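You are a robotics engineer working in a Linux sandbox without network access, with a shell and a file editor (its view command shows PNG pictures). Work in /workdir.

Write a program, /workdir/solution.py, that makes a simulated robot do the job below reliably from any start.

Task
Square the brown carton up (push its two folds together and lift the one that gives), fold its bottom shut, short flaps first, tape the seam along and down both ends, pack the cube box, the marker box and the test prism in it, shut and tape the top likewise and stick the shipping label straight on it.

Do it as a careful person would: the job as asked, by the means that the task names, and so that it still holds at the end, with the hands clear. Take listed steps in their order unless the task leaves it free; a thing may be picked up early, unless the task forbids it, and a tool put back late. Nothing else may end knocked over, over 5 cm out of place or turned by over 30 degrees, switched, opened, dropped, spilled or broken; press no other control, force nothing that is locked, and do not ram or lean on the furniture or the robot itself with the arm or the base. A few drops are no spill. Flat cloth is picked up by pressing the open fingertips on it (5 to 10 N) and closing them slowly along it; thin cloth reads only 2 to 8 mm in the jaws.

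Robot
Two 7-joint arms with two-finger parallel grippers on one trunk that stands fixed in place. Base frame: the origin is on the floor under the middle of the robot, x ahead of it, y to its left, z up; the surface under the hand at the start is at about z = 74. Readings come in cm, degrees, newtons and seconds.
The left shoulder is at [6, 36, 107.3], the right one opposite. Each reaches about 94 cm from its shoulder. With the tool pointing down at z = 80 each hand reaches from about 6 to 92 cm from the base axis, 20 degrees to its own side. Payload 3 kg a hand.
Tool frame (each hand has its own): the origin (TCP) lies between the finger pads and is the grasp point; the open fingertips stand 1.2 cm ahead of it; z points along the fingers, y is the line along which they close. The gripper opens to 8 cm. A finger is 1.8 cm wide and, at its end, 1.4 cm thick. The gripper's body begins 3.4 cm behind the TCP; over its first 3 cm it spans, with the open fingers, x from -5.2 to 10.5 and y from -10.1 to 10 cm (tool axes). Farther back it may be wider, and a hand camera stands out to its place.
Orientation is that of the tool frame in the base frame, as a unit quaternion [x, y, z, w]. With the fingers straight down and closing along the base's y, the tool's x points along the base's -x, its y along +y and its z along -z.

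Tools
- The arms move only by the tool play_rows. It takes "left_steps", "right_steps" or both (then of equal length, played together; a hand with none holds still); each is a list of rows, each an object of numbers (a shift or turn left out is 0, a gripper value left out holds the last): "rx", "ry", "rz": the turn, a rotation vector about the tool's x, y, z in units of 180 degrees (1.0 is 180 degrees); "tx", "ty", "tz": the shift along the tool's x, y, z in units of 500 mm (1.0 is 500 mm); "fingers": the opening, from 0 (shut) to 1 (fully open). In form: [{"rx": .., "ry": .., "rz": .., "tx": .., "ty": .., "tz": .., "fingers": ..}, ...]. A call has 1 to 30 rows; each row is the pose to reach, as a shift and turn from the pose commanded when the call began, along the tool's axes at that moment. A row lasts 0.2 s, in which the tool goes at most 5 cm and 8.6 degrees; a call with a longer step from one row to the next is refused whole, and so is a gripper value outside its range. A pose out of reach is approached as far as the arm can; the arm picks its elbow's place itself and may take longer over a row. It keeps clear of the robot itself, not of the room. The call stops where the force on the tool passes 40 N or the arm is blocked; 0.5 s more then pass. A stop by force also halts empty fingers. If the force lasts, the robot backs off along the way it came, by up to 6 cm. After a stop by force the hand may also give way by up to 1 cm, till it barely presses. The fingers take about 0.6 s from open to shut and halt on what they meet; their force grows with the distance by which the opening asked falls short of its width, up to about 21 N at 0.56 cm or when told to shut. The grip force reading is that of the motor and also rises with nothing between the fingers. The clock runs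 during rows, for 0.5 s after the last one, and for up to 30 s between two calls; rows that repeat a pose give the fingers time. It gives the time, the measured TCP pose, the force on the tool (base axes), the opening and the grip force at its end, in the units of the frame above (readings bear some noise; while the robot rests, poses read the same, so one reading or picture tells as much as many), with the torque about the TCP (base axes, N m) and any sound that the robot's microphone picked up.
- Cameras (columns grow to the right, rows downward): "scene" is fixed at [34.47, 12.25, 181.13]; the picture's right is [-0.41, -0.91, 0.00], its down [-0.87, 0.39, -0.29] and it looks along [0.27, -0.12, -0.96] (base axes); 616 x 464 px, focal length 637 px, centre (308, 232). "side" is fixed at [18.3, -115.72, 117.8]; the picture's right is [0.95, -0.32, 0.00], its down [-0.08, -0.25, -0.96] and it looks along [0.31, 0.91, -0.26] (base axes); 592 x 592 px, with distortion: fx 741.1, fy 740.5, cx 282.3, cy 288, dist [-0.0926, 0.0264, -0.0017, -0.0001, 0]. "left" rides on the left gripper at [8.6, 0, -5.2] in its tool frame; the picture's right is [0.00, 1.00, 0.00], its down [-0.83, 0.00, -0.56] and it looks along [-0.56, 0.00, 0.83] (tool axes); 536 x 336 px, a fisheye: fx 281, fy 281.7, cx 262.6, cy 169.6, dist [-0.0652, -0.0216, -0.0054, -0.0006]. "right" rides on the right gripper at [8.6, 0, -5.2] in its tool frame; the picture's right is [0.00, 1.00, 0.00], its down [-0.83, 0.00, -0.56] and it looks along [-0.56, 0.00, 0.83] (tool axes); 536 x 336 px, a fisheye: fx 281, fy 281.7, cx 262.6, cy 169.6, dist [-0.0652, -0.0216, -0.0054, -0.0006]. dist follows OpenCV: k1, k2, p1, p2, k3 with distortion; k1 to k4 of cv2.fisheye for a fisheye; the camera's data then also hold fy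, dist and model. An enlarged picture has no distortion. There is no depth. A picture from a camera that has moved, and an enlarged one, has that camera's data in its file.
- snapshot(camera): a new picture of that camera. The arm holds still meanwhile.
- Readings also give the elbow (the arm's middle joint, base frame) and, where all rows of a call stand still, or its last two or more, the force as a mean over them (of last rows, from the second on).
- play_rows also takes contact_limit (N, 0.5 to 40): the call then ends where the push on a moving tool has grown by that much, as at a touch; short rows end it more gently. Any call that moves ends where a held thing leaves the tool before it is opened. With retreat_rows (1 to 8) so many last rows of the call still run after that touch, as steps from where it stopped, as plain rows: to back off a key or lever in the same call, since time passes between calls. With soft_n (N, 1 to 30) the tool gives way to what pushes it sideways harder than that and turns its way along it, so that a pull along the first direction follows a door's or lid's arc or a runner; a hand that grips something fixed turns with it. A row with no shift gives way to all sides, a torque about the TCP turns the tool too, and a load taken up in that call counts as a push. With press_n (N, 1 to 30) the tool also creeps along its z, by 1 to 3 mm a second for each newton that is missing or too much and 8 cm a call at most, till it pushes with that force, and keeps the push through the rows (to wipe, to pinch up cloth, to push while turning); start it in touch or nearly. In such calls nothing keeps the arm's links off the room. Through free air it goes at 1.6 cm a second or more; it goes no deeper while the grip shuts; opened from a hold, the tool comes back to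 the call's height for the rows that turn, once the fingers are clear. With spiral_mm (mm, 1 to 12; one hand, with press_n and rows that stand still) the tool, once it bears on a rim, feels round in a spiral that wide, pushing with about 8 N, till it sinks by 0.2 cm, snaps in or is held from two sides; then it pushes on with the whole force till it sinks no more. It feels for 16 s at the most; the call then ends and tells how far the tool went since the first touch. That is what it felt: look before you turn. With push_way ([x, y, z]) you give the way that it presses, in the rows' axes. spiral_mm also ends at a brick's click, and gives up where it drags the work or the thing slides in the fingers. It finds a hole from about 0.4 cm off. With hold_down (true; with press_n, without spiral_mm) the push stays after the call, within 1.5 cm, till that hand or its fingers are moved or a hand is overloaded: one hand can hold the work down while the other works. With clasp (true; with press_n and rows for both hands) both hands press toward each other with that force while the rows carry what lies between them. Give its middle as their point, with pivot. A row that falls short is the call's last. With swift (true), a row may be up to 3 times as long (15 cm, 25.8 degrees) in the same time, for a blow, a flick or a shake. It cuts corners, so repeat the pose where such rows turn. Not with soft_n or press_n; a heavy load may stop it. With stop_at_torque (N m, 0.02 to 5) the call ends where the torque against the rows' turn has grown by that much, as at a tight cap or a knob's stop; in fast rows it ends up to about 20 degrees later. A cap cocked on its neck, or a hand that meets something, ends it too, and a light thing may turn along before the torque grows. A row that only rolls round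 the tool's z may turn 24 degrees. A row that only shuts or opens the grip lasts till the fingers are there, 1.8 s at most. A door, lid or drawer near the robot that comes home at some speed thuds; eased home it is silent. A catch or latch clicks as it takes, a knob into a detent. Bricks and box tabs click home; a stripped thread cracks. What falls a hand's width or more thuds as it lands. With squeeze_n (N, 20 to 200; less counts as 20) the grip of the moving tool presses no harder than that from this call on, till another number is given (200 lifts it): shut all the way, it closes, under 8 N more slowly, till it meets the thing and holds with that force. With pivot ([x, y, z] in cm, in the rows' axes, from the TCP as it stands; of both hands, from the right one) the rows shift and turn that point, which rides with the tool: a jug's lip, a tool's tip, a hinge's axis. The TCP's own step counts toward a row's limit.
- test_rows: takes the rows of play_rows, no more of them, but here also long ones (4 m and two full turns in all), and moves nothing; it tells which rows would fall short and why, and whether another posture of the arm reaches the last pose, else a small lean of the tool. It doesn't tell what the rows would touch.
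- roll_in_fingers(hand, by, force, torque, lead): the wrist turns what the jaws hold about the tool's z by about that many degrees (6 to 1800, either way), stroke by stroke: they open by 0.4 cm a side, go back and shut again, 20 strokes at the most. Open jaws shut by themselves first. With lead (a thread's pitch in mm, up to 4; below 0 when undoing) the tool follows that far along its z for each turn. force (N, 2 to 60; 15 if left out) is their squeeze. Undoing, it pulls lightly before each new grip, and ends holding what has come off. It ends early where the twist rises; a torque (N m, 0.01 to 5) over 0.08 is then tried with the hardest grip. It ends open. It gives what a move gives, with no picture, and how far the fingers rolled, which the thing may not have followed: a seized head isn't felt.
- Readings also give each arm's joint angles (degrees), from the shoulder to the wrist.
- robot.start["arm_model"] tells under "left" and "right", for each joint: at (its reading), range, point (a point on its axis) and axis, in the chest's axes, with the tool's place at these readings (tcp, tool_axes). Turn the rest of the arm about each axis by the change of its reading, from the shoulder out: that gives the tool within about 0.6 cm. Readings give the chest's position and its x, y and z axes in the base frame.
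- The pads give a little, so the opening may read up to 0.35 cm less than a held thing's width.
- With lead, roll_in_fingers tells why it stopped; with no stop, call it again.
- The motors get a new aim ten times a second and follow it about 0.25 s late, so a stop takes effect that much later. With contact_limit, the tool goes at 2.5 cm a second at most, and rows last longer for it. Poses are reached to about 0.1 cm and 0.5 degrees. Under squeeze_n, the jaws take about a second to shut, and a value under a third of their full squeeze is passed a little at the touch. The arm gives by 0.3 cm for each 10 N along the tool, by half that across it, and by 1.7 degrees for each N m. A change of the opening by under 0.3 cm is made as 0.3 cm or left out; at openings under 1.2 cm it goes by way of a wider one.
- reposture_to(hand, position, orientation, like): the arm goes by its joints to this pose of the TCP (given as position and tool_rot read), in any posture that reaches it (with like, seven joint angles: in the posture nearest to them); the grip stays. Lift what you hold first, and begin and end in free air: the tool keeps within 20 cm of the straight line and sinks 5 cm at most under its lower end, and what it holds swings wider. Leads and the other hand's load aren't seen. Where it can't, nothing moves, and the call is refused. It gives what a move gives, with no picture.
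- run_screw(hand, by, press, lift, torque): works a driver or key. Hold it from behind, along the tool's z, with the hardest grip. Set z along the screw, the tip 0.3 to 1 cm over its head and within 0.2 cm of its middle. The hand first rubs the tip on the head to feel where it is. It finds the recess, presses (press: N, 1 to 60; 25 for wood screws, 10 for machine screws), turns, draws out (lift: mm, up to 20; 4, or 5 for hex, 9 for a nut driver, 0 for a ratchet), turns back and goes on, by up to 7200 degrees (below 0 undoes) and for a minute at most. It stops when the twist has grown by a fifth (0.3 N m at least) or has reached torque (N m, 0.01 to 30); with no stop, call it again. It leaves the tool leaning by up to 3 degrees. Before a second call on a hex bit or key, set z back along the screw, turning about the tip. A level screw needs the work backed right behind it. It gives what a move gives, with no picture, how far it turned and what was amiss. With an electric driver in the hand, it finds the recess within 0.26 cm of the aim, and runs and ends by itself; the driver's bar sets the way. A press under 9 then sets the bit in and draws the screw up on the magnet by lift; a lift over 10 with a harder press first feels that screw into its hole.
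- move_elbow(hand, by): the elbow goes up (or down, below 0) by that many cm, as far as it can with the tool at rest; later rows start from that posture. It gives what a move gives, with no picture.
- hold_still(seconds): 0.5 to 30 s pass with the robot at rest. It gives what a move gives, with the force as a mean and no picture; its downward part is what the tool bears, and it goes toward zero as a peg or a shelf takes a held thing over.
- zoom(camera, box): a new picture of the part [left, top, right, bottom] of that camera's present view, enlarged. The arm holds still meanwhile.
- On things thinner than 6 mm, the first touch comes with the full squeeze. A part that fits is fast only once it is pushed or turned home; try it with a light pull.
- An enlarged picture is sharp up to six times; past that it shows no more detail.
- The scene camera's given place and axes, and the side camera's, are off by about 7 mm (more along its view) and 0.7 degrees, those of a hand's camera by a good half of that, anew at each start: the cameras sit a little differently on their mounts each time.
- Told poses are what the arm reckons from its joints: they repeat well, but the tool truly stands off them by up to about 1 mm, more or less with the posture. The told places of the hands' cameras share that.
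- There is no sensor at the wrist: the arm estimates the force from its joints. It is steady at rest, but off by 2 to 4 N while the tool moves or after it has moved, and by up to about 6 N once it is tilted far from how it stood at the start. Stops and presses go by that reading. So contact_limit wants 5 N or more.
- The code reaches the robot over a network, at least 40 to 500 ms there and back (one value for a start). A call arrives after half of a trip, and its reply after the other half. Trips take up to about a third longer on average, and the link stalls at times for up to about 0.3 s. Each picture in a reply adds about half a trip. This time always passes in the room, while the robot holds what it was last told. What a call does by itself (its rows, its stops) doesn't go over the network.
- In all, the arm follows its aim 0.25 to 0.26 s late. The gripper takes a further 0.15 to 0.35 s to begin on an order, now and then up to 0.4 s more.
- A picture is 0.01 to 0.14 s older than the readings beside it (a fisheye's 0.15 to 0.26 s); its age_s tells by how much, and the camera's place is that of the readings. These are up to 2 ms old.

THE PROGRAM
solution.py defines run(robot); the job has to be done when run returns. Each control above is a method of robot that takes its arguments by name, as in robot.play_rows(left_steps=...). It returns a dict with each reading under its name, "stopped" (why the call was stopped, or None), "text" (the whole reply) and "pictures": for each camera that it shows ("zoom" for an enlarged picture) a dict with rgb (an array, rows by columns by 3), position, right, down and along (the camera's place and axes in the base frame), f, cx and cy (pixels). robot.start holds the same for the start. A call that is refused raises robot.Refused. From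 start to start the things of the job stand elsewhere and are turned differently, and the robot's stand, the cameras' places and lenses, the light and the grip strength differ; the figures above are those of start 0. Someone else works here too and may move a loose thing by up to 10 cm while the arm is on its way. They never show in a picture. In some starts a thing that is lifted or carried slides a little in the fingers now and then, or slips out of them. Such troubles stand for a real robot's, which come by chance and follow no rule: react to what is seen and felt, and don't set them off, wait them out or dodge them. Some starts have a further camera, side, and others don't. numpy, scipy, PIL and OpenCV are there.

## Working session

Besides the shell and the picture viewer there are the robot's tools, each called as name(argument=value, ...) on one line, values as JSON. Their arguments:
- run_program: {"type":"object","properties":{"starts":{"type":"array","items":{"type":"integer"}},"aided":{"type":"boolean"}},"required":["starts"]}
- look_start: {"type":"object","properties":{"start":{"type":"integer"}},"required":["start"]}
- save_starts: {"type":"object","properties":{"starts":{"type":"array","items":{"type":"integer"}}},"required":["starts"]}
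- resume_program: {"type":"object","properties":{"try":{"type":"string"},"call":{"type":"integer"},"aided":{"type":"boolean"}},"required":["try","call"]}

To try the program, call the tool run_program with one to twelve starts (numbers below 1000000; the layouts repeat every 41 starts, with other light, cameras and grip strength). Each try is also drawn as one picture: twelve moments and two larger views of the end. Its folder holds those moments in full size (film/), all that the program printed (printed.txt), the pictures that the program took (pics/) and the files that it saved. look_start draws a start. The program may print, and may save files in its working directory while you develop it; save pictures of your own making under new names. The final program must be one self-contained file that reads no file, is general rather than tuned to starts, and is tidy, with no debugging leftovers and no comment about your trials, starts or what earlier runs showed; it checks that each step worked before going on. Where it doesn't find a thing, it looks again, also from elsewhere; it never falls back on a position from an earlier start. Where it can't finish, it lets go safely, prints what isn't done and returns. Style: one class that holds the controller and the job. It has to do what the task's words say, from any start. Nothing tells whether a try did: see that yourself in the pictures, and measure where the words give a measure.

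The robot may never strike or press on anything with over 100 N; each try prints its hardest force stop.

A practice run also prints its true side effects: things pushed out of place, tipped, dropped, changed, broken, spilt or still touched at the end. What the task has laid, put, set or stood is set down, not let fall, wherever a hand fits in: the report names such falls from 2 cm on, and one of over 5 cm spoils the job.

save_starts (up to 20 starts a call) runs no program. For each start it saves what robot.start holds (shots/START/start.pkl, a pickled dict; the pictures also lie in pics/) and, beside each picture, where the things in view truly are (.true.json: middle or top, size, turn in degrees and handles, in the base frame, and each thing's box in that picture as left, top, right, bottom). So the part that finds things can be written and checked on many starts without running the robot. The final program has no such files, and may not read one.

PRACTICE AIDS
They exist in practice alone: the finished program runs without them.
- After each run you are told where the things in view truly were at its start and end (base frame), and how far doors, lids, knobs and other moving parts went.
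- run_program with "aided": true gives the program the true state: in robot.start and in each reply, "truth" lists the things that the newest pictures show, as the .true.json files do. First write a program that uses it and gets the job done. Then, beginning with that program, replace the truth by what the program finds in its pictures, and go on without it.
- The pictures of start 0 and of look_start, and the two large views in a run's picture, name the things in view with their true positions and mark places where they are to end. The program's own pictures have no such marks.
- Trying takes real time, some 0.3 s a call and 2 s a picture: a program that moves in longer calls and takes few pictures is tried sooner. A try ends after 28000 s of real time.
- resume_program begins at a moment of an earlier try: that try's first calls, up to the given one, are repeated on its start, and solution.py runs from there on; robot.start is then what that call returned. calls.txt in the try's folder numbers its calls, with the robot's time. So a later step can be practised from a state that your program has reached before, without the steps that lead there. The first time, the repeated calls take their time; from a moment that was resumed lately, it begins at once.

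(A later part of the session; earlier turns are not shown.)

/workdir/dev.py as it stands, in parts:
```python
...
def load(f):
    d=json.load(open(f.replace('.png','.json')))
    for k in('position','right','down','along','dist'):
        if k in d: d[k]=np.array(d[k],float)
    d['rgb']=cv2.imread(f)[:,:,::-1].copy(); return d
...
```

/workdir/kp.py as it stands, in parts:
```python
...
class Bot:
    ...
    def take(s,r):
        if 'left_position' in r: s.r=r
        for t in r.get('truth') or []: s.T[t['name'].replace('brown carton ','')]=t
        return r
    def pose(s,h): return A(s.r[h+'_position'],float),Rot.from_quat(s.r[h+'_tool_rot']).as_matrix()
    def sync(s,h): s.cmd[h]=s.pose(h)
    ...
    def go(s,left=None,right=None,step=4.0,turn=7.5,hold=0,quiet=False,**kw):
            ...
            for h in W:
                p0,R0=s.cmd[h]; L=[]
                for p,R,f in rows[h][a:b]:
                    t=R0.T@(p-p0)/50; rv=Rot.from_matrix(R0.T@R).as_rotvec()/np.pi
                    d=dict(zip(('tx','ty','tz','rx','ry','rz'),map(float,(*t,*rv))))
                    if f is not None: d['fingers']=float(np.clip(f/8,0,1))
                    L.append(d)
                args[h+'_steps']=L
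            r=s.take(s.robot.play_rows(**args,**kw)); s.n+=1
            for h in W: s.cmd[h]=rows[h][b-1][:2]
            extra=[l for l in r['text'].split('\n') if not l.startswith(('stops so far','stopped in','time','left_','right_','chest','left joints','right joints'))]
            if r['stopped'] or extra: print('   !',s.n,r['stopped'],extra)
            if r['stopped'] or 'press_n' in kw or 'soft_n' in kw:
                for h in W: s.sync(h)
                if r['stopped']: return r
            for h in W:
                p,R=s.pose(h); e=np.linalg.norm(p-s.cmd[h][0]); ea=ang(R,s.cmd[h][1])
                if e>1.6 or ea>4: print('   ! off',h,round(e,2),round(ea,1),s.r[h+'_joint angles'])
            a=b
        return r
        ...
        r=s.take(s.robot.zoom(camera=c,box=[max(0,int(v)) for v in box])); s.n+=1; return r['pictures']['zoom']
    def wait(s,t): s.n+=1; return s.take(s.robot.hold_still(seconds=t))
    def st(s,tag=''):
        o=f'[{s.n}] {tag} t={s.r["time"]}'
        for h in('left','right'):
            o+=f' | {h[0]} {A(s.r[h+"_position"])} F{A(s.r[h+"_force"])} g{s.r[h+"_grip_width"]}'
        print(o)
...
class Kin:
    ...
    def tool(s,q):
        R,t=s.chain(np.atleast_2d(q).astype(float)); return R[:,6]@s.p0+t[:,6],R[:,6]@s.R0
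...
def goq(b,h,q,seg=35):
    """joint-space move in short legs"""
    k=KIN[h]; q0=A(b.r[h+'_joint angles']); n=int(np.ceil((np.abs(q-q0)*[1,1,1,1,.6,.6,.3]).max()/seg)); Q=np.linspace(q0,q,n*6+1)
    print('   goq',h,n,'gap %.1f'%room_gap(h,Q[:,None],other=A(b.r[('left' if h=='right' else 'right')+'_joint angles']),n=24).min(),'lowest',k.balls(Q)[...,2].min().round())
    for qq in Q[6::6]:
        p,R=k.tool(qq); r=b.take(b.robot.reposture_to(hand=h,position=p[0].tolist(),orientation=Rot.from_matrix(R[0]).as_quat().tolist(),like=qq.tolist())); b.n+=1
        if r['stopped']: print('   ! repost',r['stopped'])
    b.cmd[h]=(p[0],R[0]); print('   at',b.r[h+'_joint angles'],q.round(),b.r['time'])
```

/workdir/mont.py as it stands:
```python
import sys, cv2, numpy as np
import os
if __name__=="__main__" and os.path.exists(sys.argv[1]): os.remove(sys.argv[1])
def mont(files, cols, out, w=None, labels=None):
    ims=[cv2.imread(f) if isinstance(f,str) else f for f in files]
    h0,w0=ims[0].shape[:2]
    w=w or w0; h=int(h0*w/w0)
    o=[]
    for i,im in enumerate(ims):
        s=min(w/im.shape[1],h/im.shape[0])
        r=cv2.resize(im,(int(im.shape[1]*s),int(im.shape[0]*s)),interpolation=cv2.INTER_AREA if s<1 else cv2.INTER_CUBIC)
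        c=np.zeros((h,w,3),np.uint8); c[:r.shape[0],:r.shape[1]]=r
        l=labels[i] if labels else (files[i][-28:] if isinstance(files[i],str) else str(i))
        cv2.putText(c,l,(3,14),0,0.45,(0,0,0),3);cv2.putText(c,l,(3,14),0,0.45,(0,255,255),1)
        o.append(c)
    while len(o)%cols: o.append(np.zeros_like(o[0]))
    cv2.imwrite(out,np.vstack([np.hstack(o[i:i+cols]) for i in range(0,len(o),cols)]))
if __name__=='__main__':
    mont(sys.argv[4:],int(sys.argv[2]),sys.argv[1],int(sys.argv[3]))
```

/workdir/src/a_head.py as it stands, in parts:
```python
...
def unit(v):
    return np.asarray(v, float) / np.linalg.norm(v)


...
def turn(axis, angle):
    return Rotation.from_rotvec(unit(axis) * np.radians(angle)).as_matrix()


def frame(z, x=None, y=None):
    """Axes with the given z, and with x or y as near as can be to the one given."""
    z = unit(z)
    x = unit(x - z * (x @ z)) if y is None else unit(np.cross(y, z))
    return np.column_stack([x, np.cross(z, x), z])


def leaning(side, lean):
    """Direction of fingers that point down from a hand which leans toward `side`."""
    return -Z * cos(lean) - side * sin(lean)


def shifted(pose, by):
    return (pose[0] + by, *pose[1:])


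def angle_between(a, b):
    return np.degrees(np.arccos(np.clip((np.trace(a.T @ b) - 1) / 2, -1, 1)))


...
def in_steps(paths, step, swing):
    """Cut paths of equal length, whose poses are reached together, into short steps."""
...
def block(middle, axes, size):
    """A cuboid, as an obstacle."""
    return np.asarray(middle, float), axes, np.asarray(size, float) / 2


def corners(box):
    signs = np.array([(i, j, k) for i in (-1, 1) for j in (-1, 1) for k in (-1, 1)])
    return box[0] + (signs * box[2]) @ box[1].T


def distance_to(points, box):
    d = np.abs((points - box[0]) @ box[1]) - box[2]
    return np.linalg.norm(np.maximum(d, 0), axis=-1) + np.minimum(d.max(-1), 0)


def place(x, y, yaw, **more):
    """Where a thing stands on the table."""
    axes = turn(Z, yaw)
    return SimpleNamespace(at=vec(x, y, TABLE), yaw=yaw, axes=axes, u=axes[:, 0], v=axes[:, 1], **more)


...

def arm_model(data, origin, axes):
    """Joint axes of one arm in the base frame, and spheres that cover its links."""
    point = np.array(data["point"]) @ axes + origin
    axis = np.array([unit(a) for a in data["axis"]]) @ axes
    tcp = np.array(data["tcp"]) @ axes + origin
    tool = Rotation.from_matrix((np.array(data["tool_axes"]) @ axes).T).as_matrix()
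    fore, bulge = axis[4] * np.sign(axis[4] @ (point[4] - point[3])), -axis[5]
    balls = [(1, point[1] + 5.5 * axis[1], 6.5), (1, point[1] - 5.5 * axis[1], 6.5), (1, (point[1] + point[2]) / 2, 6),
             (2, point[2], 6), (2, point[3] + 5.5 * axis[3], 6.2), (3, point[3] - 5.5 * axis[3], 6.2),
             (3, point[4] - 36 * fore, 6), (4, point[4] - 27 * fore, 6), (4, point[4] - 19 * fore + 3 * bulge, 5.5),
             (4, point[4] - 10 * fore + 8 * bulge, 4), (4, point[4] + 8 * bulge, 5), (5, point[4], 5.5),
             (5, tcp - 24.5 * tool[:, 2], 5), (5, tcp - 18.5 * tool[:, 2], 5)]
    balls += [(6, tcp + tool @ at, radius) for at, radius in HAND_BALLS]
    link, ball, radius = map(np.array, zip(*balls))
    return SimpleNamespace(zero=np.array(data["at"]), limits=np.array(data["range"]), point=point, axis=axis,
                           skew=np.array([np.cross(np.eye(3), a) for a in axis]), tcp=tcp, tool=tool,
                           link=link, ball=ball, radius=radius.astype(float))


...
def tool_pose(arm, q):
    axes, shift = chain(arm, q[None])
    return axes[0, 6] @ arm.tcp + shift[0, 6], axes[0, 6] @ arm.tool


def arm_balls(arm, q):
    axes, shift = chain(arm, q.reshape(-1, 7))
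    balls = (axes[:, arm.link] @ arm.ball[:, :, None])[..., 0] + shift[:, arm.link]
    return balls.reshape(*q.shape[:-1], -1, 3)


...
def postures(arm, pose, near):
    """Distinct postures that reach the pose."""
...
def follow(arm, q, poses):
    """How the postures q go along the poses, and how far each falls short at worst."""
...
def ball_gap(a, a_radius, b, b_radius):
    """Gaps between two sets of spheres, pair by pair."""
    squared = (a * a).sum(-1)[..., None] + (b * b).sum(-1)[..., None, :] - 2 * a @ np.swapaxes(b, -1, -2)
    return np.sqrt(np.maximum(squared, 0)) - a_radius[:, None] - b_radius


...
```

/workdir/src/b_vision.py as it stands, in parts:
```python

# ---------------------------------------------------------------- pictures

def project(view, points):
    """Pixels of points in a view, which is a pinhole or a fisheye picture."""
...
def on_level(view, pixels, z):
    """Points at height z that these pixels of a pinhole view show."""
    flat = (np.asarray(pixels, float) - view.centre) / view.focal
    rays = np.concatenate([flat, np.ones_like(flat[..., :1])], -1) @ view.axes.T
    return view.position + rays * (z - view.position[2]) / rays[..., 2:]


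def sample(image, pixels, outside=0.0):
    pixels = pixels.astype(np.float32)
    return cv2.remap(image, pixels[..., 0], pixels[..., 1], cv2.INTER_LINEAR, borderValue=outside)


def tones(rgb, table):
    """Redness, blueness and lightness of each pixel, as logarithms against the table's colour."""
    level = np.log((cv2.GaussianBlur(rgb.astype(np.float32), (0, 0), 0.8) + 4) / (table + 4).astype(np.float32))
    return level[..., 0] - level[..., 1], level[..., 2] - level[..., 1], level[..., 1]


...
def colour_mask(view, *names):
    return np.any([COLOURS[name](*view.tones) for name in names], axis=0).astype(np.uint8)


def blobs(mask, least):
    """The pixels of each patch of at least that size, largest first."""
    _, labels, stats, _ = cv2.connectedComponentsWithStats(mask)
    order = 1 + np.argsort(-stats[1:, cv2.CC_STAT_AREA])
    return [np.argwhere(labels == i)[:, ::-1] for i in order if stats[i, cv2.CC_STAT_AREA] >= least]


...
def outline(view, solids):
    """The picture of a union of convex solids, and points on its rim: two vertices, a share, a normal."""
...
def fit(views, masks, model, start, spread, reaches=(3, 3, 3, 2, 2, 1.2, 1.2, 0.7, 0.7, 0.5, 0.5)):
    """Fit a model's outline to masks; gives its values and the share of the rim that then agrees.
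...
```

View /workdir/v/a.png

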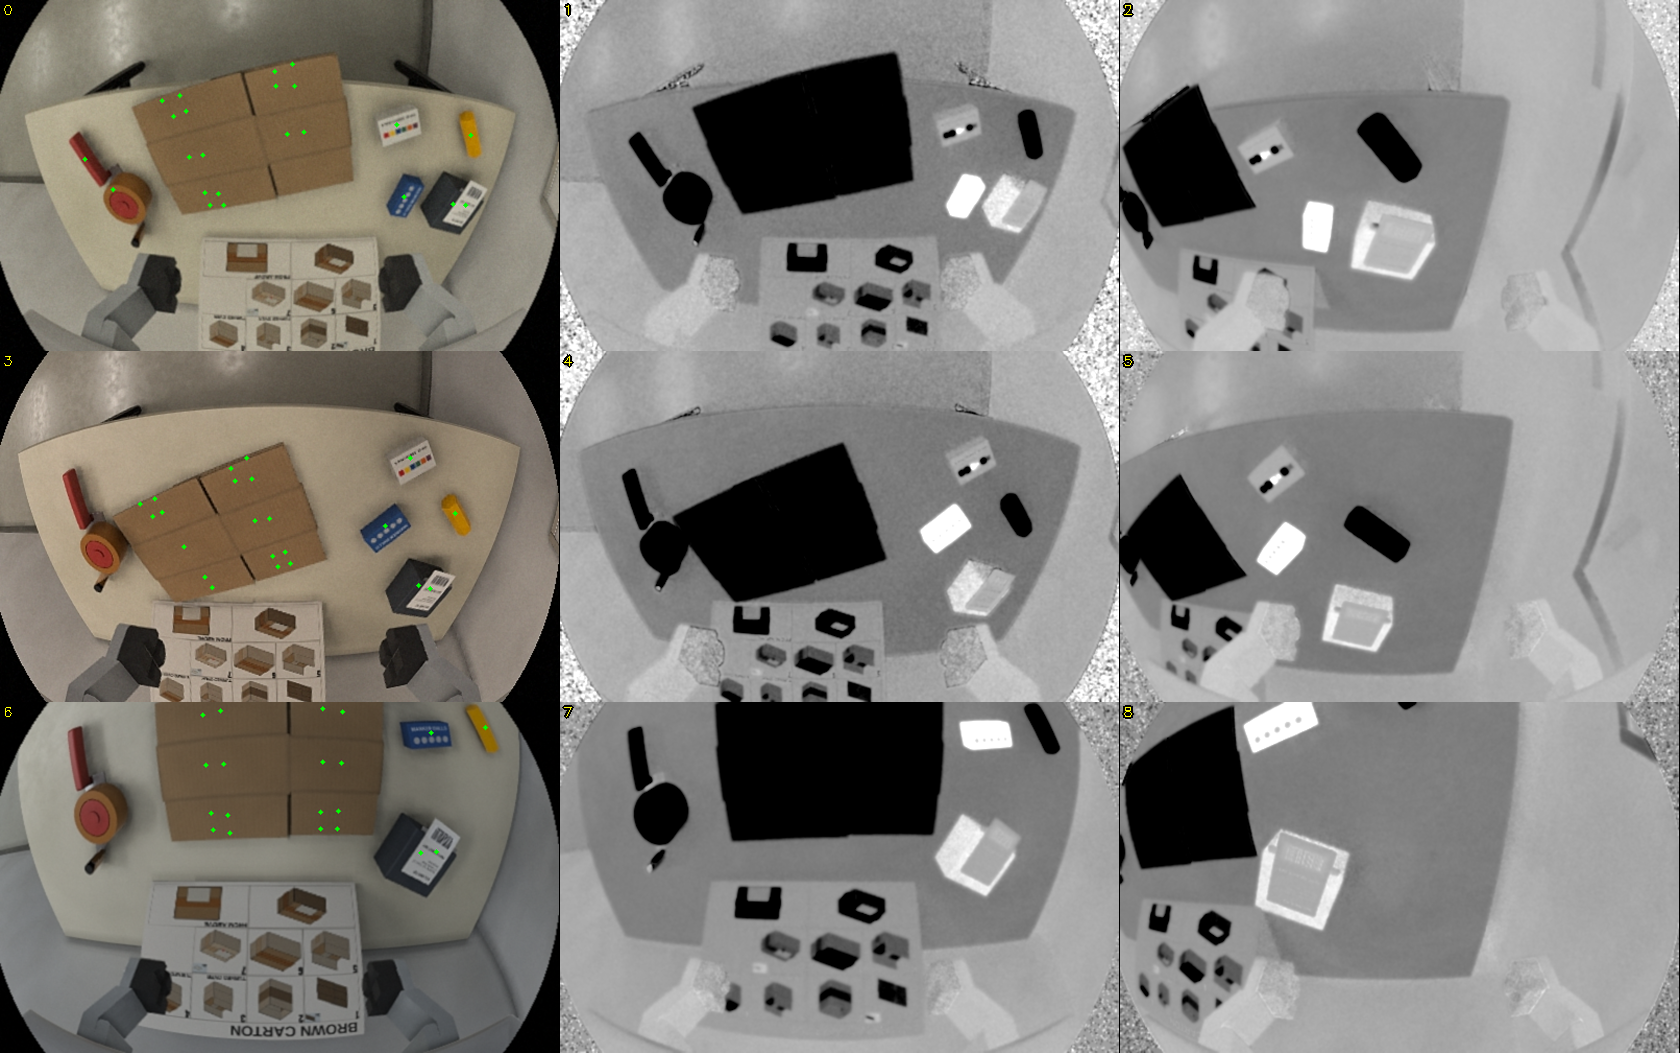

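```bash
cd /workdir && cat >> src/b_vision.py <<'E'

def resampled(view, axes, focal, centre, size):
    """The view as a pinhole camera at the same place would see it."""
    new = SimpleNamespace(**{**vars(view), "axes": axes, "focal": vec(focal, focal), "centre": centre, "dist": None})
    flat = (np.stack(np.meshgrid(np.arange(size[0]), np.arange(size[1])), -1) - centre) / focal
    pixels = project(view, view.position + 50 * (flat @ axes[:, :2].T + axes[:, 2]))
    new.rgb, new.tones = sample(view.rgb, pixels), [sample(tone, pixels) for tone in view.tones]
    new.hidden = sample(view.hidden, pixels, 1.0)
    return new


def close_up(view, point, radius, size=220):
    """A square view of the ball of that radius round the point."""
    way = point - view.position
    focal = size / 2 * np.linalg.norm(way) / radius
    return resampled(view, frame(way, x=view.axes[:, 0]), focal, vec(size, size) / 2, (size, size))


def overhead(view):
    """A view straight down in which a pixel shows the same spot of the table for every camera."""
    centre = (view.position[:2] - (15, -90))[::-1] * 3
    return resampled(view, np.column_stack([-Y, -X, -Z]), 3 * (view.position[2] - TABLE), (480, 330) - centre, (480, 330))


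# ---------------------------------------------------------------- shapes, as lists of convex solids

def cuboid(low, high):
    return corners(block(np.add(low, high) / 2, np.eye(3), np.subtract(high, low)))


def disc(x, y, radius, *heights):
    return np.array([(x + radius * cos(a), y + radius * sin(a), z) for a in range(0, 360, 15) for z in heights])


def standing_at(solids, x, y, yaw):
    axes = turn(Z, yaw)
    return [solid @ axes.T + (x, y, TABLE) for solid in solids]


def carton_shape(opening=90.0, lower=(0, 0, 0, 0), upper=(0, 0, 0, 0)):
    """Walls and flaps about the carton's middle: x along it, y across, z toward the upper flaps.

    Walls count from the one at -y, anticlockwise; a flap's angle is 90 when it is folded shut.
    """
    slant = WIDTH * vec(cos(opening), sin(opening), 0) / 2
    ends = [i * LENGTH / 2 * X + j * slant for i, j in ((-1, -1), (1, -1), (1, 1), (-1, 1))]
    solids = []
    for i in range(4):
        a, b = ends[i], ends[(i + 1) % 4]
        along = (b - a) / (LENGTH, WIDTH)[i % 2]
        out, half, width = vec(along[1], -along[0], 0), WALL / 2 - CARD * (i % 2), (FLAP, SHORT_FLAP)[i % 2]
        solids.append(np.array([p + out * d + Z * z for p in (a, b) for d in (0, CARD) for z in (-half, half)]))
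        for sign, angle in ((-1, lower[i]), (1, upper[i])):
            way, face = sign * Z * cos(angle) - out * sin(angle), out * cos(angle) + sign * Z * sin(angle)
            solids.append(np.array([p + sign * half * Z + way * r + face * d for p in (a + 0.3 * along, b - 0.3 * along)
                                    for r in (0, width) for d in (0, CARD)]))
    return solids


def lying_shape(opening):
    """The carton on its long wall, about the middle of that wall on the table."""
    lift = vec(WIDTH / 2 * cos(opening), 0, WIDTH / 2 * sin(opening) + CARD)
    return [solid[:, [0, 2, 1]] + lift for solid in carton_shape(opening)]


# Each item: length, width, height, colours, shape.
ITEMS = {
    "marker box": (9.0, 4.6, 3.4, ("blue",), [cuboid((-4.5, -2.3, 0), (4.5, 2.3, 3.4))]),
    "test prism": (10.0, 4.2, 3.6, ("yellow",),
                   [np.array([(x, 2.1 * cos(a), 1.8 + 2.1 * sin(a)) for x in (-5, 5) for a in range(0, 360, 60)])]),
    "cube box": (8.2, 5.4, 3.0, ("white",), [cuboid((-4.1, -2.7, 0), (4.1, 2.7, 3.0))]),
}

# The tape gun's frame has its origin in the handle's middle, x toward the nose and z along the roller.
GUN_LEVEL = 2.9
GUN_RED = [cuboid((-6.5, -1.1, GUN_LEVEL - 1.6), (6.5, 1.1, GUN_LEVEL + 1.6)), disc(12.6, 2.7, 3.8, 2 * GUN_LEVEL - 0.3)]
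ROLLER, ROLLER_RADIUS = vec(23.4, -3.45, 0), 1.3

# The label lies on its feeder with its free end toward +x; the leaflet leans back toward +x.
LABEL_LENGTH, LABEL_WIDTH, FEEDER_HEIGHT = 11.4, 7.6, 7.5
LABEL_SHAPE = [cuboid((-LABEL_LENGTH / 2, -LABEL_WIDTH / 2, FEEDER_HEIGHT), (LABEL_LENGTH / 2, LABEL_WIDTH / 2, FEEDER_HEIGHT))]
LEAFLET = block((7.65, 0, 13.25), turn(Y, 30), (0.4, 42, 30.6))

E
cat > src/c_robot.py <<'E'

def other(hand):
    return HANDS[hand == "left"]


class CartonJob:
    """The controller of both arms, and the job."""

    def __init__(self, robot):
        self.robot, self.now = robot, robot.start
        origin, axes = np.array(self.now["chest position"]), np.array(self.now["chest axes"])
        self.arm = {hand: arm_model(self.now["arm_model"][hand], origin, axes) for hand in HANDS}
        self.aim = {hand: self.pose(hand) for hand in HANDS}
        self.camera = {hand: self.camera_of(hand, self.now["pictures"][hand]) for hand in HANDS}
        self.trunk = block(origin * (1, 1, 0.5), np.eye(3), (26, 86, origin[2]))
        self.things = {}
        self.near_edge, self.right_end, self.left_end = 20.0, -90.0, 70.0
        self.gun = self.gun_home = self.carton = self.label = self.leaflet = self.station = None
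        self.items = {}
        self.held = dict.fromkeys(HANDS)

    # ------------------------------------------------------------ readings and plain moves

    def call(self, control, **arguments):
        reply = getattr(self.robot, control)(**arguments)
        if "left_position" in reply:
            self.now = reply
        return reply

    def pose(self, hand):
        return vec(*self.now[hand + "_position"]), Rotation.from_quat(self.now[hand + "_tool_rot"]).as_matrix()

    def joints(self, hand):
        return vec(*self.now[hand + "_joint angles"])

    def force(self, hand):
        return vec(*self.now.get(hand + "_mean force", self.now[hand + "_force"]))

    def opening(self, hand):
        return self.now[hand + "_grip_width"]

    def wait(self, seconds):
        self.call("hold_still", seconds=seconds)

    def try_move(self, step=3.5, swing=7.5, rest=2, options=None, **paths):
        """Take the hands through poses, each with an opening or not; gives the reason if they stopped."""
        count = max(len(path) for path in paths.values())
        paths = {hand: [self.aim[hand], *path] + [path[-1]] * (count - len(path)) for hand, path in paths.items()}
        rows = {hand: path[1:] + path[-1:] * rest for hand, path in in_steps(paths, step, swing).items()}
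        while any(rows.values()):
            size = min(next((i for i, row in enumerate(path[:30]) if angle_between(self.aim[hand][1], row[1]) > 160),
                            min(len(path), 30)) for hand, path in rows.items())
            steps = {hand + "_steps": [self.row(hand, *row) for row in path[:size]] for hand, path in rows.items()}
            reply = self.call("play_rows", **steps, **(options or {}))
            for hand, path in rows.items():
                self.aim[hand], rows[hand] = path[size - 1][:2], path[size:]
            trouble = reply["stopped"] or ("a pose is out of reach" if "out of reach" in reply["text"] else None)
            if trouble:
                self.aim.update({hand: self.pose(hand) for hand in rows})
                return trouble
        return None

    def move(self, **arguments):
        trouble = self.try_move(**arguments)
        if trouble:
            raise RuntimeError(f"a move was stopped ({trouble})")

    def row(self, hand, position, axes, opening=None):
        start, start_axes = self.aim[hand]
        shift = start_axes.T @ (position - start) / 50
        twist = Rotation.from_matrix(start_axes.T @ axes).as_rotvec() / np.pi
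        row = dict(zip(("tx", "ty", "tz", "rx", "ry", "rz"), map(float, (*shift, *twist))))
        return row if opening is None else {**row, "fingers": float(opening) / 8}

    def grip(self, **openings):
        self.move(**{hand: [(*self.aim[hand], opening)] for hand, opening in openings.items()})

    def withdraw(self, step=2.5, **shifts):
        self.move(step=step, rest=0, **{hand: [shifted(self.aim[hand], by)] for hand, by in shifts.items()})

    # ------------------------------------------------------------ choosing postures and getting there

    def boxes(self, *without):
        return [box for name, boxes in self.things.items() if name not in without for box in boxes]

    def room_gap(self, hand, q, count=None, past_other=False):
        """Least gap to the room of the first `count` spheres of the arm, for each posture."""
        arm = self.arm[hand]
        balls, radius = arm_balls(arm, q)[..., :count, :], arm.radius[:count]
        gap = np.minimum(self.left_end + 8 - balls[..., 1], balls[..., 2] - TABLE)
        for box in self.boxes():
            gap = np.minimum(gap, distance_to(balls, box))
        gap[..., 8:] = np.minimum(gap[..., 8:], distance_to(balls[..., 8:, :], self.trunk))
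        gap = (gap - radius).min(-1)
        if count is None:
            gap = np.minimum(gap, 2 + ball_gap(balls[..., 16:, :], radius[16:], balls[..., :8, :], radius[:8]).min((-1, -2)))
        if past_other:
            second = self.arm[other(hand)]
            fixed = arm_balls(second, self.joints(other(hand)))
            gap = np.minimum(gap, ball_gap(balls, radius, fixed, second.radius).min((-1, -2)) - 1.5)
        return gap

    def ways(self, hand, poses, start=None):
        """The best joint traces along the poses, and their costs."""
        arm, now = self.arm[hand], self.joints(hand)
        q = postures(arm, poses[0], now) if start is None else start[None]
        if not len(q):
            return np.tile(now, (len(poses), 1, 1)), vec(1e4)
        trace, short = follow(arm, q, poses)
        margin = np.minimum(trace - arm.limits[:, 0], arm.limits[:, 1] - trace).min((0, 2))
        speed = np.abs(np.diff(trace, axis=0, prepend=trace[:1])).max((0, 2))
        gap = self.room_gap(hand, trace, LINK_BALLS).min(0)
        cost = (np.maximum(4 - gap, 0) ** 2 + np.maximum(4 - margin / 5, 0) ** 2 + np.maximum(speed / 5 - 3, 0) ** 2
                + 100 * np.maximum(short - 0.3, 0) + np.abs(q - now) @ (1, 1, 1, 0.5, 0.6, 0.5, 0.3) / 150)
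        best = np.argsort(cost)[:14]
        return trace[:, best], cost[best]

    def plan(self, keep=(), **paths):
        """The cost of the best postures from which the hands can follow the paths, and those postures.

        Hands named in `keep` begin in the posture that they have.
        """
        count = max(len(path) for path in paths.values())
        poses = in_steps({hand: list(path) + [path[-1]] * (count - len(path)) for hand, path in paths.items()}, 4.5, 9)
        found = {hand: self.ways(hand, path, self.joints(hand) if hand in keep else None) for hand, path in poses.items()}
        if len(found) == 1:
            (hand, (trace, cost)), = found.items()
            return cost[0], {hand: trace[:, 0]}
        (left, left_cost), (right, right_cost) = found["left"], found["right"]
        some = np.linspace(0, len(left) - 1, min(len(left), 16)).astype(int)
        gap = ball_gap(arm_balls(self.arm["left"], left[some])[:, :, None], self.arm["left"].radius,
                       arm_balls(self.arm["right"], right[some])[:, None], self.arm["right"].radius)
        gap[..., LINK_BALLS:, LINK_BALLS:] = 99
        cost = left_cost[:, None] + right_cost + np.maximum(5 - gap.min((0, 3, 4)), 0) ** 2
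        i, j = np.unravel_index(cost.argmin(), cost.shape)
        return cost[i, j], {"left": left[:, i], "right": right[:, j]}

    def prepare(self, *choices, keep=()):
        """Bring the hands to the start of the best of these sets of paths; gives its number."""
        plans = [self.plan(keep, **paths) for paths in choices]
        best = int(np.argmin([cost for cost, _ in plans]))
        cost, traces = plans[best]
        if cost > 60:
            raise RuntimeError("the arms have no posture for the next move")
        goals = {hand: trace[0] for hand, trace in traces.items() if hand not in keep}
        if len(traces) == 1:
            (hand, trace), = traces.items()
            if self.room_gap(hand, trace, past_other=True).min() < min(3, self.room_gap(hand, trace).min()):
                self.retire(other(hand))
        self.travel(**goals)
        for hand in goals:
            self.aim[hand] = self.pose(hand)
        return best

    def route(self, hand, goal):
        """Postures by way of which the arm gets to the goal clear of everything, or None."""
        arm, start, random = self.arm[hand], self.joints(hand), np.random.default_rng(1)
        ends = self.room_gap(hand, np.array([start, goal]), past_other=True)
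        if ends[1] < min(0.5, self.room_gap(hand, goal[None])[0]):
            return None
        knots = np.linspace(start, goal, 4)[None]
        for scatter in (0, 25, 15, 40, 15, 8):
            knots = np.repeat(knots, 100 if scatter else 1, 0)
            knots[1:, 1:3] += scatter * (random.normal(size=(len(knots) - 1, 2, 7)) * 0.6
                                         + random.normal(size=(len(knots) - 1, 1, 7)) * 0.8) * vec(1, 0.7, 1, 0.7, 1, 1, 1)
            knots[:, 1:3] = np.clip(knots[:, 1:3], arm.limits[:, 0] + 5, arm.limits[:, 1] - 5)
            q = np.concatenate([np.linspace(knots[:, i], knots[:, i + 1], 9, axis=1) for i in range(3)], 1)
            way = np.cumsum(np.abs(np.diff(q, axis=1, prepend=q[:, :1])).max(2), 1)
            wanted = np.minimum(3.5, np.minimum(ends[0] + way / 20, ends[1] + (way[:, -1:] - way) / 20))
            lack = np.maximum(wanted - self.room_gap(hand, q, past_other=True), 0).max(1)
            best = np.argmin(lack * 100 + way[:, -1])
            knots = knots[best:best + 1]
            if lack[best] < 0.5:
                return knots[0] if scatter else knots[0, ::3]
        return knots[0] if lack[best] < 2 else None

    def travel(self, **goals):
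        """Bring the arms into these postures, one after the other."""
        goals, retired = dict(goals), False
        while goals:
            for hand, goal in goals.items():
                knots = self.route(hand, goal)
                if knots is not None:
                    for a, b in zip(knots, knots[1:]):
                        self.swing(hand, a, b)
                    del goals[hand]
                    break
            else:
                if retired:
                    raise RuntimeError("an arm finds no clear way")
                self.retire(other(next(iter(goals))))
                retired = True

    def swing(self, hand, a, b):
        """Go by the joints from posture a to b, in legs that keep near a straight line."""
        arm = self.arm[hand]
        points = [tool_pose(arm, q)[0] for q in (a, (a + b) / 2, b)]
        bow = np.linalg.norm(points[1] - (points[0] + points[2]) / 2)
        if bow > 6 or points[1][2] < min(points[0][2], points[2][2]) - 2 or np.abs(b - a)[:6].max() > 80:
            self.swing(hand, a, (a + b) / 2)
            self.swing(hand, (a + b) / 2, b)
        elif np.abs(b - self.joints(hand)).max() > 0.7:
            position, axes = tool_pose(arm, b)
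            reply = self.call("reposture_to", hand=hand, position=position.tolist(), like=b.tolist(),
                              orientation=Rotation.from_matrix(axes).as_quat().tolist())
            self.aim[hand] = self.pose(hand)
            if reply["stopped"]:
                raise RuntimeError(f"an arm was stopped on its way ({reply['stopped']})")

    def lookout(self, hand, target):
        """A pose, out of the other hand's way, whose camera looks at the target."""
        side = unit(vec(-16, 26 if hand == "left" else -26, 0))
        return vec(*target[:2], TABLE + 41) + side * 27, frame(leaning(side, 8), x=side)

    def lookout_posture(self, hand, target):
        arm = self.arm[hand]
        q = postures(arm, self.lookout(hand, target), arm.zero)
        cost = np.abs(q - arm.zero) @ (1, 1, 1, 0.5, 1, 0.5, 0.3) + 20 * np.maximum(4 - self.room_gap(hand, q), 0) ** 2
        return q[cost.argmin()]

    def retire(self, hand):
        knots = self.route(hand, self.lookout_posture(hand, self.station.at))
        if knots is None:
            raise RuntimeError(f"the {hand} arm finds no way back")
        for a, b in zip(knots, knots[1:]):
            self.swing(hand, a, b)

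    def carry(self, hand, name=None, balls=()):
        """Note what the hand holds, with spheres (place in the tool frame, radius) that cover it."""
        arm = self.arm[hand]
        self.held[hand] = name
        for i, (at, radius) in enumerate((list(balls) + HAND_BALLS[-4:])[:4]):
            arm.ball[i - 4], arm.radius[i - 4] = arm.tcp + arm.tool @ at, radius
        self.things.pop(name, None)

E
cat > src/d_look.py <<'E'
    # ------------------------------------------------------------ seeing

    @staticmethod
    def view_of(picture):
        dist = vec(*picture["dist"]) if picture.get("model") == "fisheye" else None
        return SimpleNamespace(position=vec(*picture["position"]), rgb=np.ascontiguousarray(picture["rgb"]), dist=dist,
                               axes=np.column_stack([unit(picture[key]) for key in ("right", "down", "along")]),
                               focal=vec(picture["f"], picture.get("fy", picture["f"])),
                               centre=vec(picture["cx"], picture["cy"]))

    def camera_of(self, hand, picture):
        """A hand's camera in its tool frame, with the table's colour and the error of its mount, both still unknown."""
        view, (position, axes) = self.view_of(picture), self.pose(hand)
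        view.position, view.axes = axes.T @ (view.position - position), axes.T @ view.axes
        view.table, view.error = None, np.zeros(6)
        return view

    @staticmethod
    def corrected(view, error):
        """The view of a camera that sits off its told place by a shift (cm) and a turn (degrees) in the tool frame."""
        twist = Rotation.from_rotvec(np.radians(view.tool @ error[3:])).as_matrix()
        return SimpleNamespace(**{**vars(view), "position": view.position + view.tool @ error[:3], "axes": twist @ view.axes})

    def picture(self, hand, point=None, radius=None):
        """A view from a hand's camera: all of it, or the ball of that radius round the point, enlarged."""
        camera, (position, axes) = self.camera[hand], self.pose(hand)
        box = None
        if point is not None:
            local = axes.T @ (point - position)
            size = vec(*camera.rgb.shape[1::-1])
            half = size / size[1] * camera.focal[0] * np.arctan(radius / np.linalg.norm(local - camera.position))
            middle = np.clip(project(camera, local), half, size - half)
            box = [int(v) for v in (*(middle - half), *(middle + half))] if half[1] < 0.35 * size[1] else None
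        if box:
            picture = self.call("zoom", camera=hand, box=box)["pictures"]["zoom"]
        else:
            picture = self.call("snapshot", camera=hand)["pictures"][hand]
        return self.develop(hand, picture)

    def develop(self, hand, picture):
        """Add the tones to a picture, and the part of it that the robot hides."""
        camera, view = self.camera[hand], self.view_of(picture)
        position, view.tool = self.pose(hand)
        view.hand = hand
        view = self.corrected(view, camera.error)
        hidden = np.zeros(view.rgb.shape[:2], np.uint8)
        if view.dist is not None:
            hidden[:] = 1
            cv2.circle(hidden, np.int32(view.centre).tolist(), int(0.9 * view.focal[0]), 0, -1)
        inner = self.opening(hand) / 2 - 0.2
        for side in (1, -1):
            for low, high in (((-1.2, inner, -1.5), (1.2, inner + 2.2, 1.5)), ((-1.6, inner + 0.6, -3.6), (1.6, inner + 3.6, -0.5)),
                              ((-3, 0, -6), (3, 10.3, -3.2))):
                pixels = project(view, position + cuboid(low, high) * (1, side, 1) @ view.tool.T)
                cv2.fillConvexPoly(hidden, cv2.convexHull(np.int32(np.clip(pixels, -5000, 5000))), 1)
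        second = self.arm[other(hand)]
        for ball, radius in zip(arm_balls(second, self.joints(other(hand))), second.radius):
            if unit(ball - view.position) @ view.axes[:, 2] > 0.3:
                rim = disc(0, 0, radius + 1, 0) @ frame(ball - view.position, x=view.axes[:, 0]).T + ball
                cv2.fillConvexPoly(hidden, np.int32(np.clip(project(view, rim), -5000, 5000)), 1)
        view.hidden = hidden.astype(np.float32)
        if camera.table is None:
            camera.table = self.table_colour(view)
        view.tones = tones(view.rgb, camera.table)
        return view

    @staticmethod
    def table_colour(view):
        """The commonest bright colour on the middle of the table."""
        spots = np.array([[(x, y, TABLE) for x in np.arange(55, 72, 0.5)] for y in np.arange(-60, 42, 0.5)])
        pixels = project(view, spots)
        colours = sample(cv2.blur(view.rgb, (3, 3)), pixels)[sample(view.hidden, pixels, 1.0) < 0.5].astype(float) + 1
        colours = colours[colours[:, 1] > np.median(colours[:, 1])]
        warmth = np.log(colours[:, 0] / colours[:, 2])
        counts, edges = np.histogram(warmth, np.arange(-0.5, 1, 0.02))
        return np.median(colours[np.abs(warmth - edges[counts.argmax()] - 0.01) < 0.04], axis=0)

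    @staticmethod
    def filled_mask(view, *colours):
        """A colour mask with print and other holes filled."""
        mask = cv2.morphologyEx(colour_mask(view, *colours), cv2.MORPH_OPEN, np.ones((3, 3), np.uint8))
        contours = cv2.findContours(mask, cv2.RETR_EXTERNAL, cv2.CHAIN_APPROX_SIMPLE)[0]
        return cv2.drawContours(mask, contours, -1, 1, -1)

    def search(self, views, shape, colours, area, yaws, near=None):
        """Find a rigid thing on the table by its colours; gives its place, or None."""
        points = np.vstack(shape)
        middle = (points.min(0) + points.max(0)) / 2
        radius = np.linalg.norm(points - middle, axis=1).max()
        seeds = []
        for view in views:
            top = overhead(view)
            mask = colour_mask(top, *colours) * (top.hidden < 0.5) * self.on_table(top)
            for blob in blobs(cv2.morphologyEx(mask, cv2.MORPH_CLOSE, np.ones((5, 5), np.uint8)), 9 * area * 0.3)[:4]:
                spot = on_level(top, blob.mean(0), TABLE + middle[2])
                if len(blob) < 9 * area * 5 and (near is None or np.linalg.norm((spot - near)[:2]) < 20):
                    seeds += [spot] * all(np.linalg.norm(spot - seed) > 0.4 * radius for seed in seeds)
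        best, best_score = None, 0.0
        for seed in seeds:
            parts = [close_up(view, seed, radius * 1.3 + 3, 140) for view in views]
            parts = sorted(parts, key=lambda part: part.hidden.mean() + np.linalg.norm(part.position - seed) / 100)[:3]
            masks = [self.filled_mask(part, *colours) for part in parts]

            def model(values, _=None):
                return standing_at(shape, *values)

            def score(values):
                drawn = [outline(part, model(values))[0] * (1 - part.hidden) for part in parts]
                return sum((d * mask).sum() for d, mask in zip(drawn, masks)) / (sum(d.sum() for d in drawn) + 50)

            starts = sorted(([*(seed - turn(Z, yaw) @ middle)[:2], yaw] for yaw in yaws), key=score)
            for start in starts[-2:]:
                values, agree = fit(parts, masks, model, start, (10, 10, 40), np.minimum(radius / 3, (6, 6, 3, 3, 2, 1.2, 0.7, 0.7)))
                if agree * score(values) > best_score:
                    best, best_score = values, agree * score(values)
        return place(*best, score=best_score) if best_score > 0.25 else None

    def on_table(self, top):
        """Which pixels of an overhead view lie within the table's sides."""
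        height, width = top.hidden.shape
        spots = on_level(top, np.stack(np.meshgrid(np.arange(width), np.arange(height)), -1), TABLE)
        return (spots[..., 0] > self.near_edge - 8) & (spots[..., 1] > self.right_end) & (spots[..., 1] < self.left_end + 3)

E
cat > vt.py <<'E'
"""offline harness for survey pictures"""
import pickle,glob,time,numpy as np,cv2
from mont import mont
np.set_printoptions(precision=2,suppress=True,linewidth=170)
src=''.join(open(f).read() for f in sorted(glob.glob('/workdir/src/*.py')))
exec(compile(src,'job','exec'),globals())
class R0:
    def __init__(s,n): s.start=pickle.load(open(f'/workdir/shots/{n%41 if n%41<40 else 0}/start.pkl','rb'))
def survey(n):
    d=pickle.load(open(f'/workdir/runs/038_start{n}/survey.pkl','rb')); j=CartonJob(R0(n)); V=[]
    for h,p,T,r in d: j.now=r; V.append(j.develop(h,p))
    return j,V,d[-1][2]
def show(view,solids=None,mask=None):
    im=view.rgb[:,:,::-1].copy(); im[view.hidden>.5]//=2
    if mask is not None: cv2.drawContours(im,cv2.findContours(np.uint8(mask),cv2.RETR_LIST,cv2.CHAIN_APPROX_NONE)[0],-1,(255,0,255),1)
    if solids is not None:
        for p in outline(view,solids)[1]: cv2.circle(im,np.int32(p+.5).tolist(),0,(0,255,0),-1)
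    return im
E
python - <<'E'
from vt import *
ims=[]
for n in (1,7,34):
    j,V,T=survey(n); print(n,[c.table for c in j.camera.values()])
    for v in (V[0],V[2]):
        t=overhead(v); ims.append(show(t))
        lab=np.zeros((*t.hidden.shape,3),np.uint8)
        for k,c in dict(table=(90,90,90),brown=(30,90,160),red=(0,0,255),yellow=(0,255,255),blue=(255,0,0),dark=(0,120,0),white=(255,255,255)).items(): lab[colour_mask(t,k)>0]=c
        ims.append(lab)
mont(ims,4,'v/a.png',480)
E
```

```text
1 [array([153., 147., 124.]), array([169., 160., 133.])]
7 [array([139., 140., 125.]), array([156., 141., 119.])]
34 [array([131., 132., 124.]), array([129., 128., 117.])]
```

View /workdir/v/a.png

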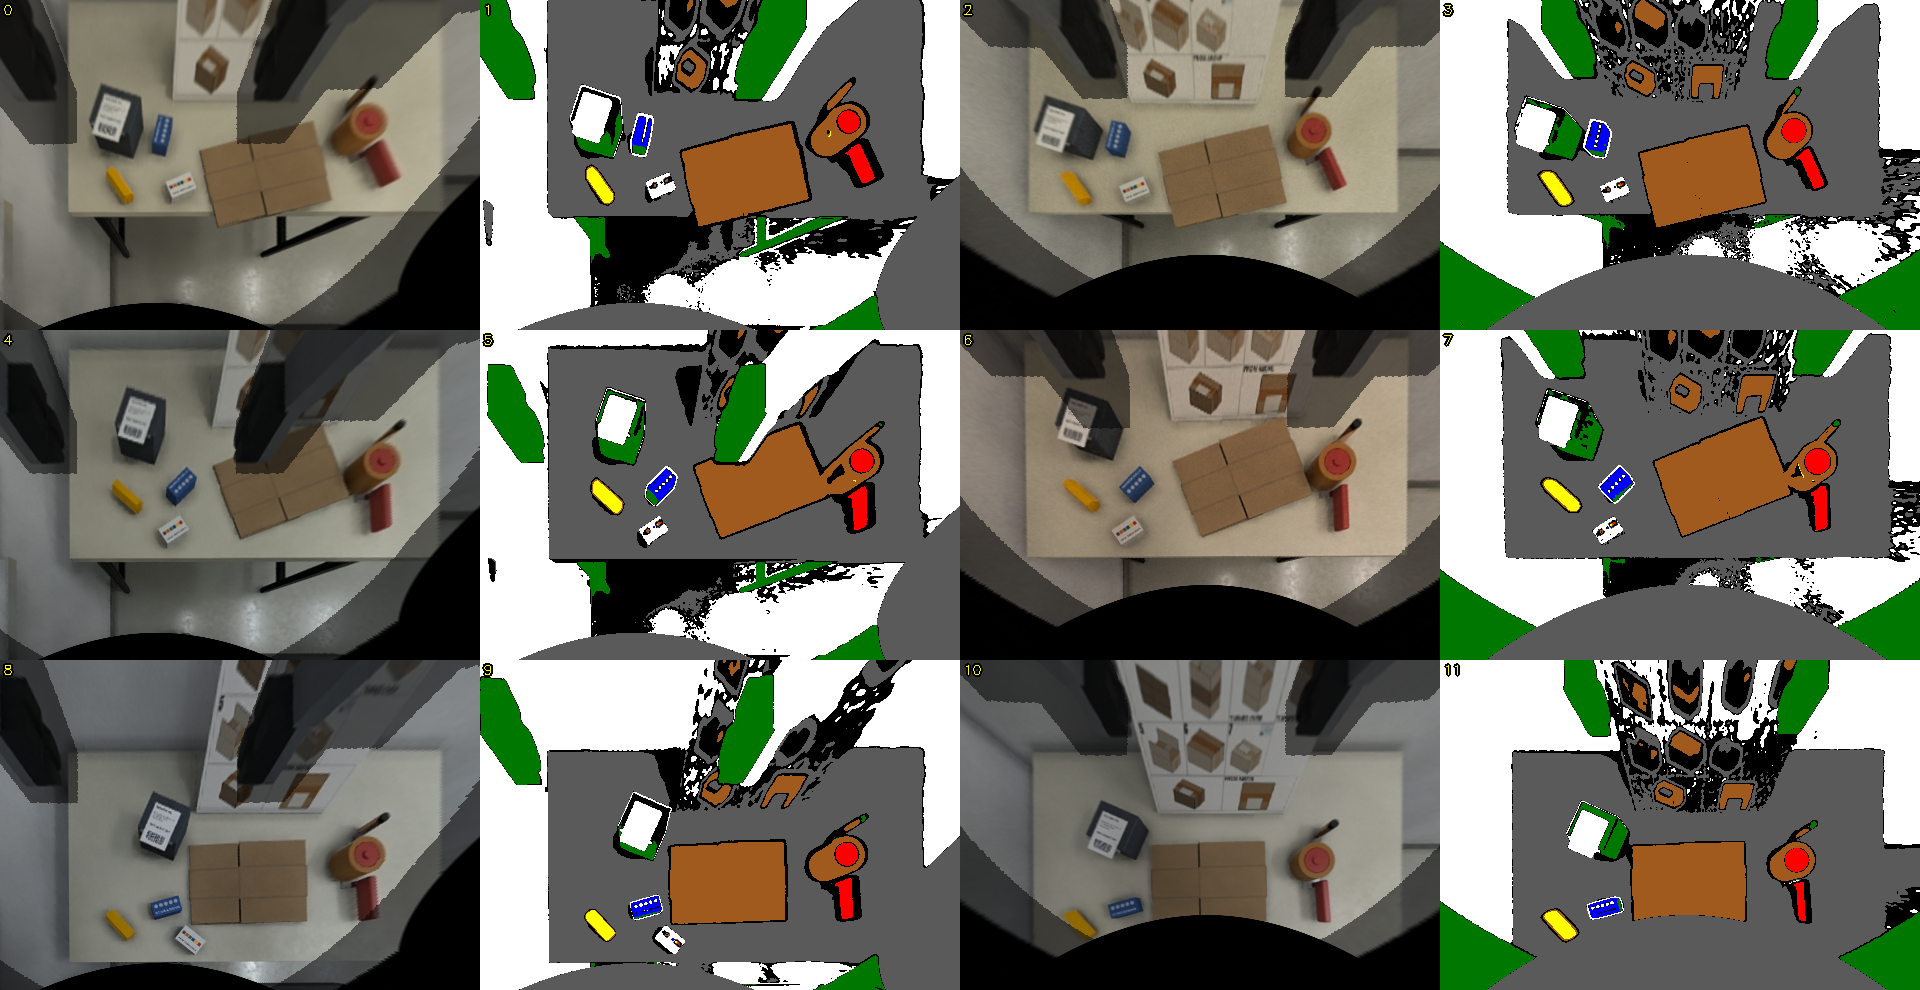

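```bash
cd /workdir && python - <<'E'
from vt import *
acc={}
for n in (1,7,11,23,26,30,34,39):
    j,V,T=survey(n)
    def add(k,solids,views,er=3):
        for v in views:
            c=close_up(v,np.vstack(solids).mean(0),np.linalg.norm(np.ptp(np.vstack(solids),axis=0))*.6,160)
            d=outline(c,solids)[0]; px=c.focal[0]/281
            m=(cv2.erode(np.uint8(d>.9),np.ones((int(er*px*1.5)|1,)*2,np.uint8))>0)&(c.hidden<.1)
            if m.sum()>30: r,b,l=[t[m] for t in c.tones]; acc.setdefault(k,[]).append([np.percentile(x,(5,50,95)) for x in (r,b,b-r,l)])
    for k,it in ITEMS.items():
        t=T[k]; add(k,standing_at(it[4],*t['centre'][:2],t['yaw']+(90 if k=='test prism' else 0)),(V[0],V[3]))
    t=T['shipping label']; add('label',standing_at(LABEL_SHAPE,*t['centre'][:2],t['yaw']-90),(V[0],V[3]))
    if 'brown carton' in T: t=T['brown carton']; add('carton',standing_at(lying_shape(2),*t['centre'][:2],t['yaw']),V[:3])
    if 'red tape gun' in T:
        t=T['red tape gun']; add('handle',standing_at(GUN_RED[:1],*t['handles'][0][:2],t['yaw']),V[1:3],2); add('hub',standing_at([disc(12.6,2.7,3,5.6)],*t['handles'][0][:2],t['yaw']),V[1:3],2)
        add('roll',standing_at([disc(12.6-4.6,2.7,.5,5.3)],*t['handles'][0][:2],t['yaw']),V[1:3],0)
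    if 'leaflet' in T: t=T['leaflet']; print(n,t); add('leaf',standing_at([corners(LEAFLET)-(7.65,0,0)],*t['centre'][:2],t['yaw']+90),V[2:3])
    if 'label feeder' in T: t=T['label feeder']; add('feeder',standing_at([cuboid((-6,-5.9,0),(6,5.9,7.5))],*t['centre'][:2],t['yaw']),(V[0],V[2],V[3]))
    add('tab',standing_at([cuboid((-8,-4,0),(8,4,0))],65,-65,0),V[1:3])
for k,a in acc.items():
    a=np.array(a); print('%-11s'%k,len(a),' | '.join('%s %5.2f..%5.2f..%5.2f (med %5.2f..%5.2f)'%(nm,a[:,i,0].min(),np.median(a[:,i,1]),a[:,i,2].max(),a[:,i,1].min(),a[:,i,1].max()) for i,nm in enumerate(('r','b','b-r','l'))))
E
```

```text
11 {'name': 'leaflet', 'centre': [86.2, -11.7, 87.3], 'size': [42.0, 19.3, 26.5], 'yaw': -97.0, 'tilt': 0, 'foot_top_z': [74.0, 100.5]}
39 {'name': 'leaflet', 'centre': [88.3, -24.6, 87.3], 'size': [42.0, 19.3, 26.5], 'yaw': -102.0, 'tilt': 0, 'foot_top_z': [74.0, 100.5]}
marker box  16 r -0.50..-0.36..-0.04 (med -0.40..-0.30) | b  0.07.. 0.51.. 0.61 (med  0.47.. 0.54) | b-r  0.11.. 0.87.. 1.11 (med  0.77.. 0.95) | l -1.86..-0.77..-0.03 (med -0.87..-0.59)
test prism  16 r  0.10.. 0.28.. 0.32 (med  0.28.. 0.30) | b -3.40..-2.70..-0.22 (med -3.13..-1.93) | b-r -3.68..-2.99..-0.32 (med -3.42..-2.21) | l -0.51..-0.18..-0.04 (med -0.27..-0.06)
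cube box    15 r -0.14..-0.02.. 0.34 (med -0.03..-0.01) | b -0.18.. 0.08.. 0.17 (med  0.07.. 0.09) | b-r -0.62.. 0.10.. 0.25 (med  0.09.. 0.12) | l -0.68.. 0.04.. 0.22 (med -0.09.. 0.17)
label       16 r -0.05..-0.03..-0.01 (med -0.04..-0.02) | b  0.08.. 0.10.. 0.13 (med  0.09.. 0.11) | b-r  0.10.. 0.12.. 0.17 (med  0.11.. 0.14) | l -0.67.. 0.12.. 0.31 (med  0.05.. 0.25)
carton      21 r  0.14.. 0.17.. 0.21 (med  0.16.. 0.19) | b -0.24..-0.20..-0.16 (med -0.22..-0.19) | b-r -0.44..-0.37..-0.30 (med -0.41..-0.36) | l -0.70..-0.47..-0.24 (med -0.53..-0.34)
handle      6 r  0.05.. 0.77.. 0.96 (med  0.71.. 0.82) | b -0.28.. 0.00.. 0.10 (med -0.02.. 0.02) | b-r -0.96..-0.79..-0.05 (med -0.84..-0.70) | l -1.62..-1.06..-0.01 (med -1.24..-1.00)
hub         6 r  0.77.. 0.94.. 1.09 (med  0.83.. 0.97) | b -0.22.. 0.02.. 0.09 (med -0.00.. 0.06) | b-r -1.13..-0.91..-0.70 (med -0.98..-0.76) | l -1.34..-1.04..-0.85 (med -1.12..-0.95)
roll        6 r  0.16.. 0.35.. 0.57 (med  0.31.. 0.42) | b -0.58..-0.50..-0.17 (med -0.54..-0.36) | b-r -1.01..-0.87..-0.34 (med -0.92..-0.68) | l -0.72..-0.48..-0.35 (med -0.54..-0.41)
feeder      21 r -0.13..-0.04.. 0.00 (med -0.06..-0.03) | b -0.00.. 0.11.. 0.21 (med  0.09.. 0.13) | b-r  0.00.. 0.15.. 0.33 (med  0.12.. 0.18) | l -1.74..-0.64.. 0.31 (med -1.12..-0.17)
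tab         16 r -0.02..-0.00.. 0.01 (med -0.01.. 0.00) | b -0.01.. 0.01.. 0.03 (med -0.00.. 0.02) | b-r -0.01.. 0.01.. 0.03 (med -0.00.. 0.02) | l  0.03.. 0.16.. 0.33 (med  0.06.. 0.30)
leaf        2 r -0.03..-0.01.. 0.20 (med -0.01..-0.01) | b -0.26.. 0.06.. 0.07 (med  0.06.. 0.06) | b-r -0.46.. 0.07.. 0.09 (med  0.07.. 0.07) | l -0.94..-0.01.. 0.16 (med -0.06.. 0.05)
```

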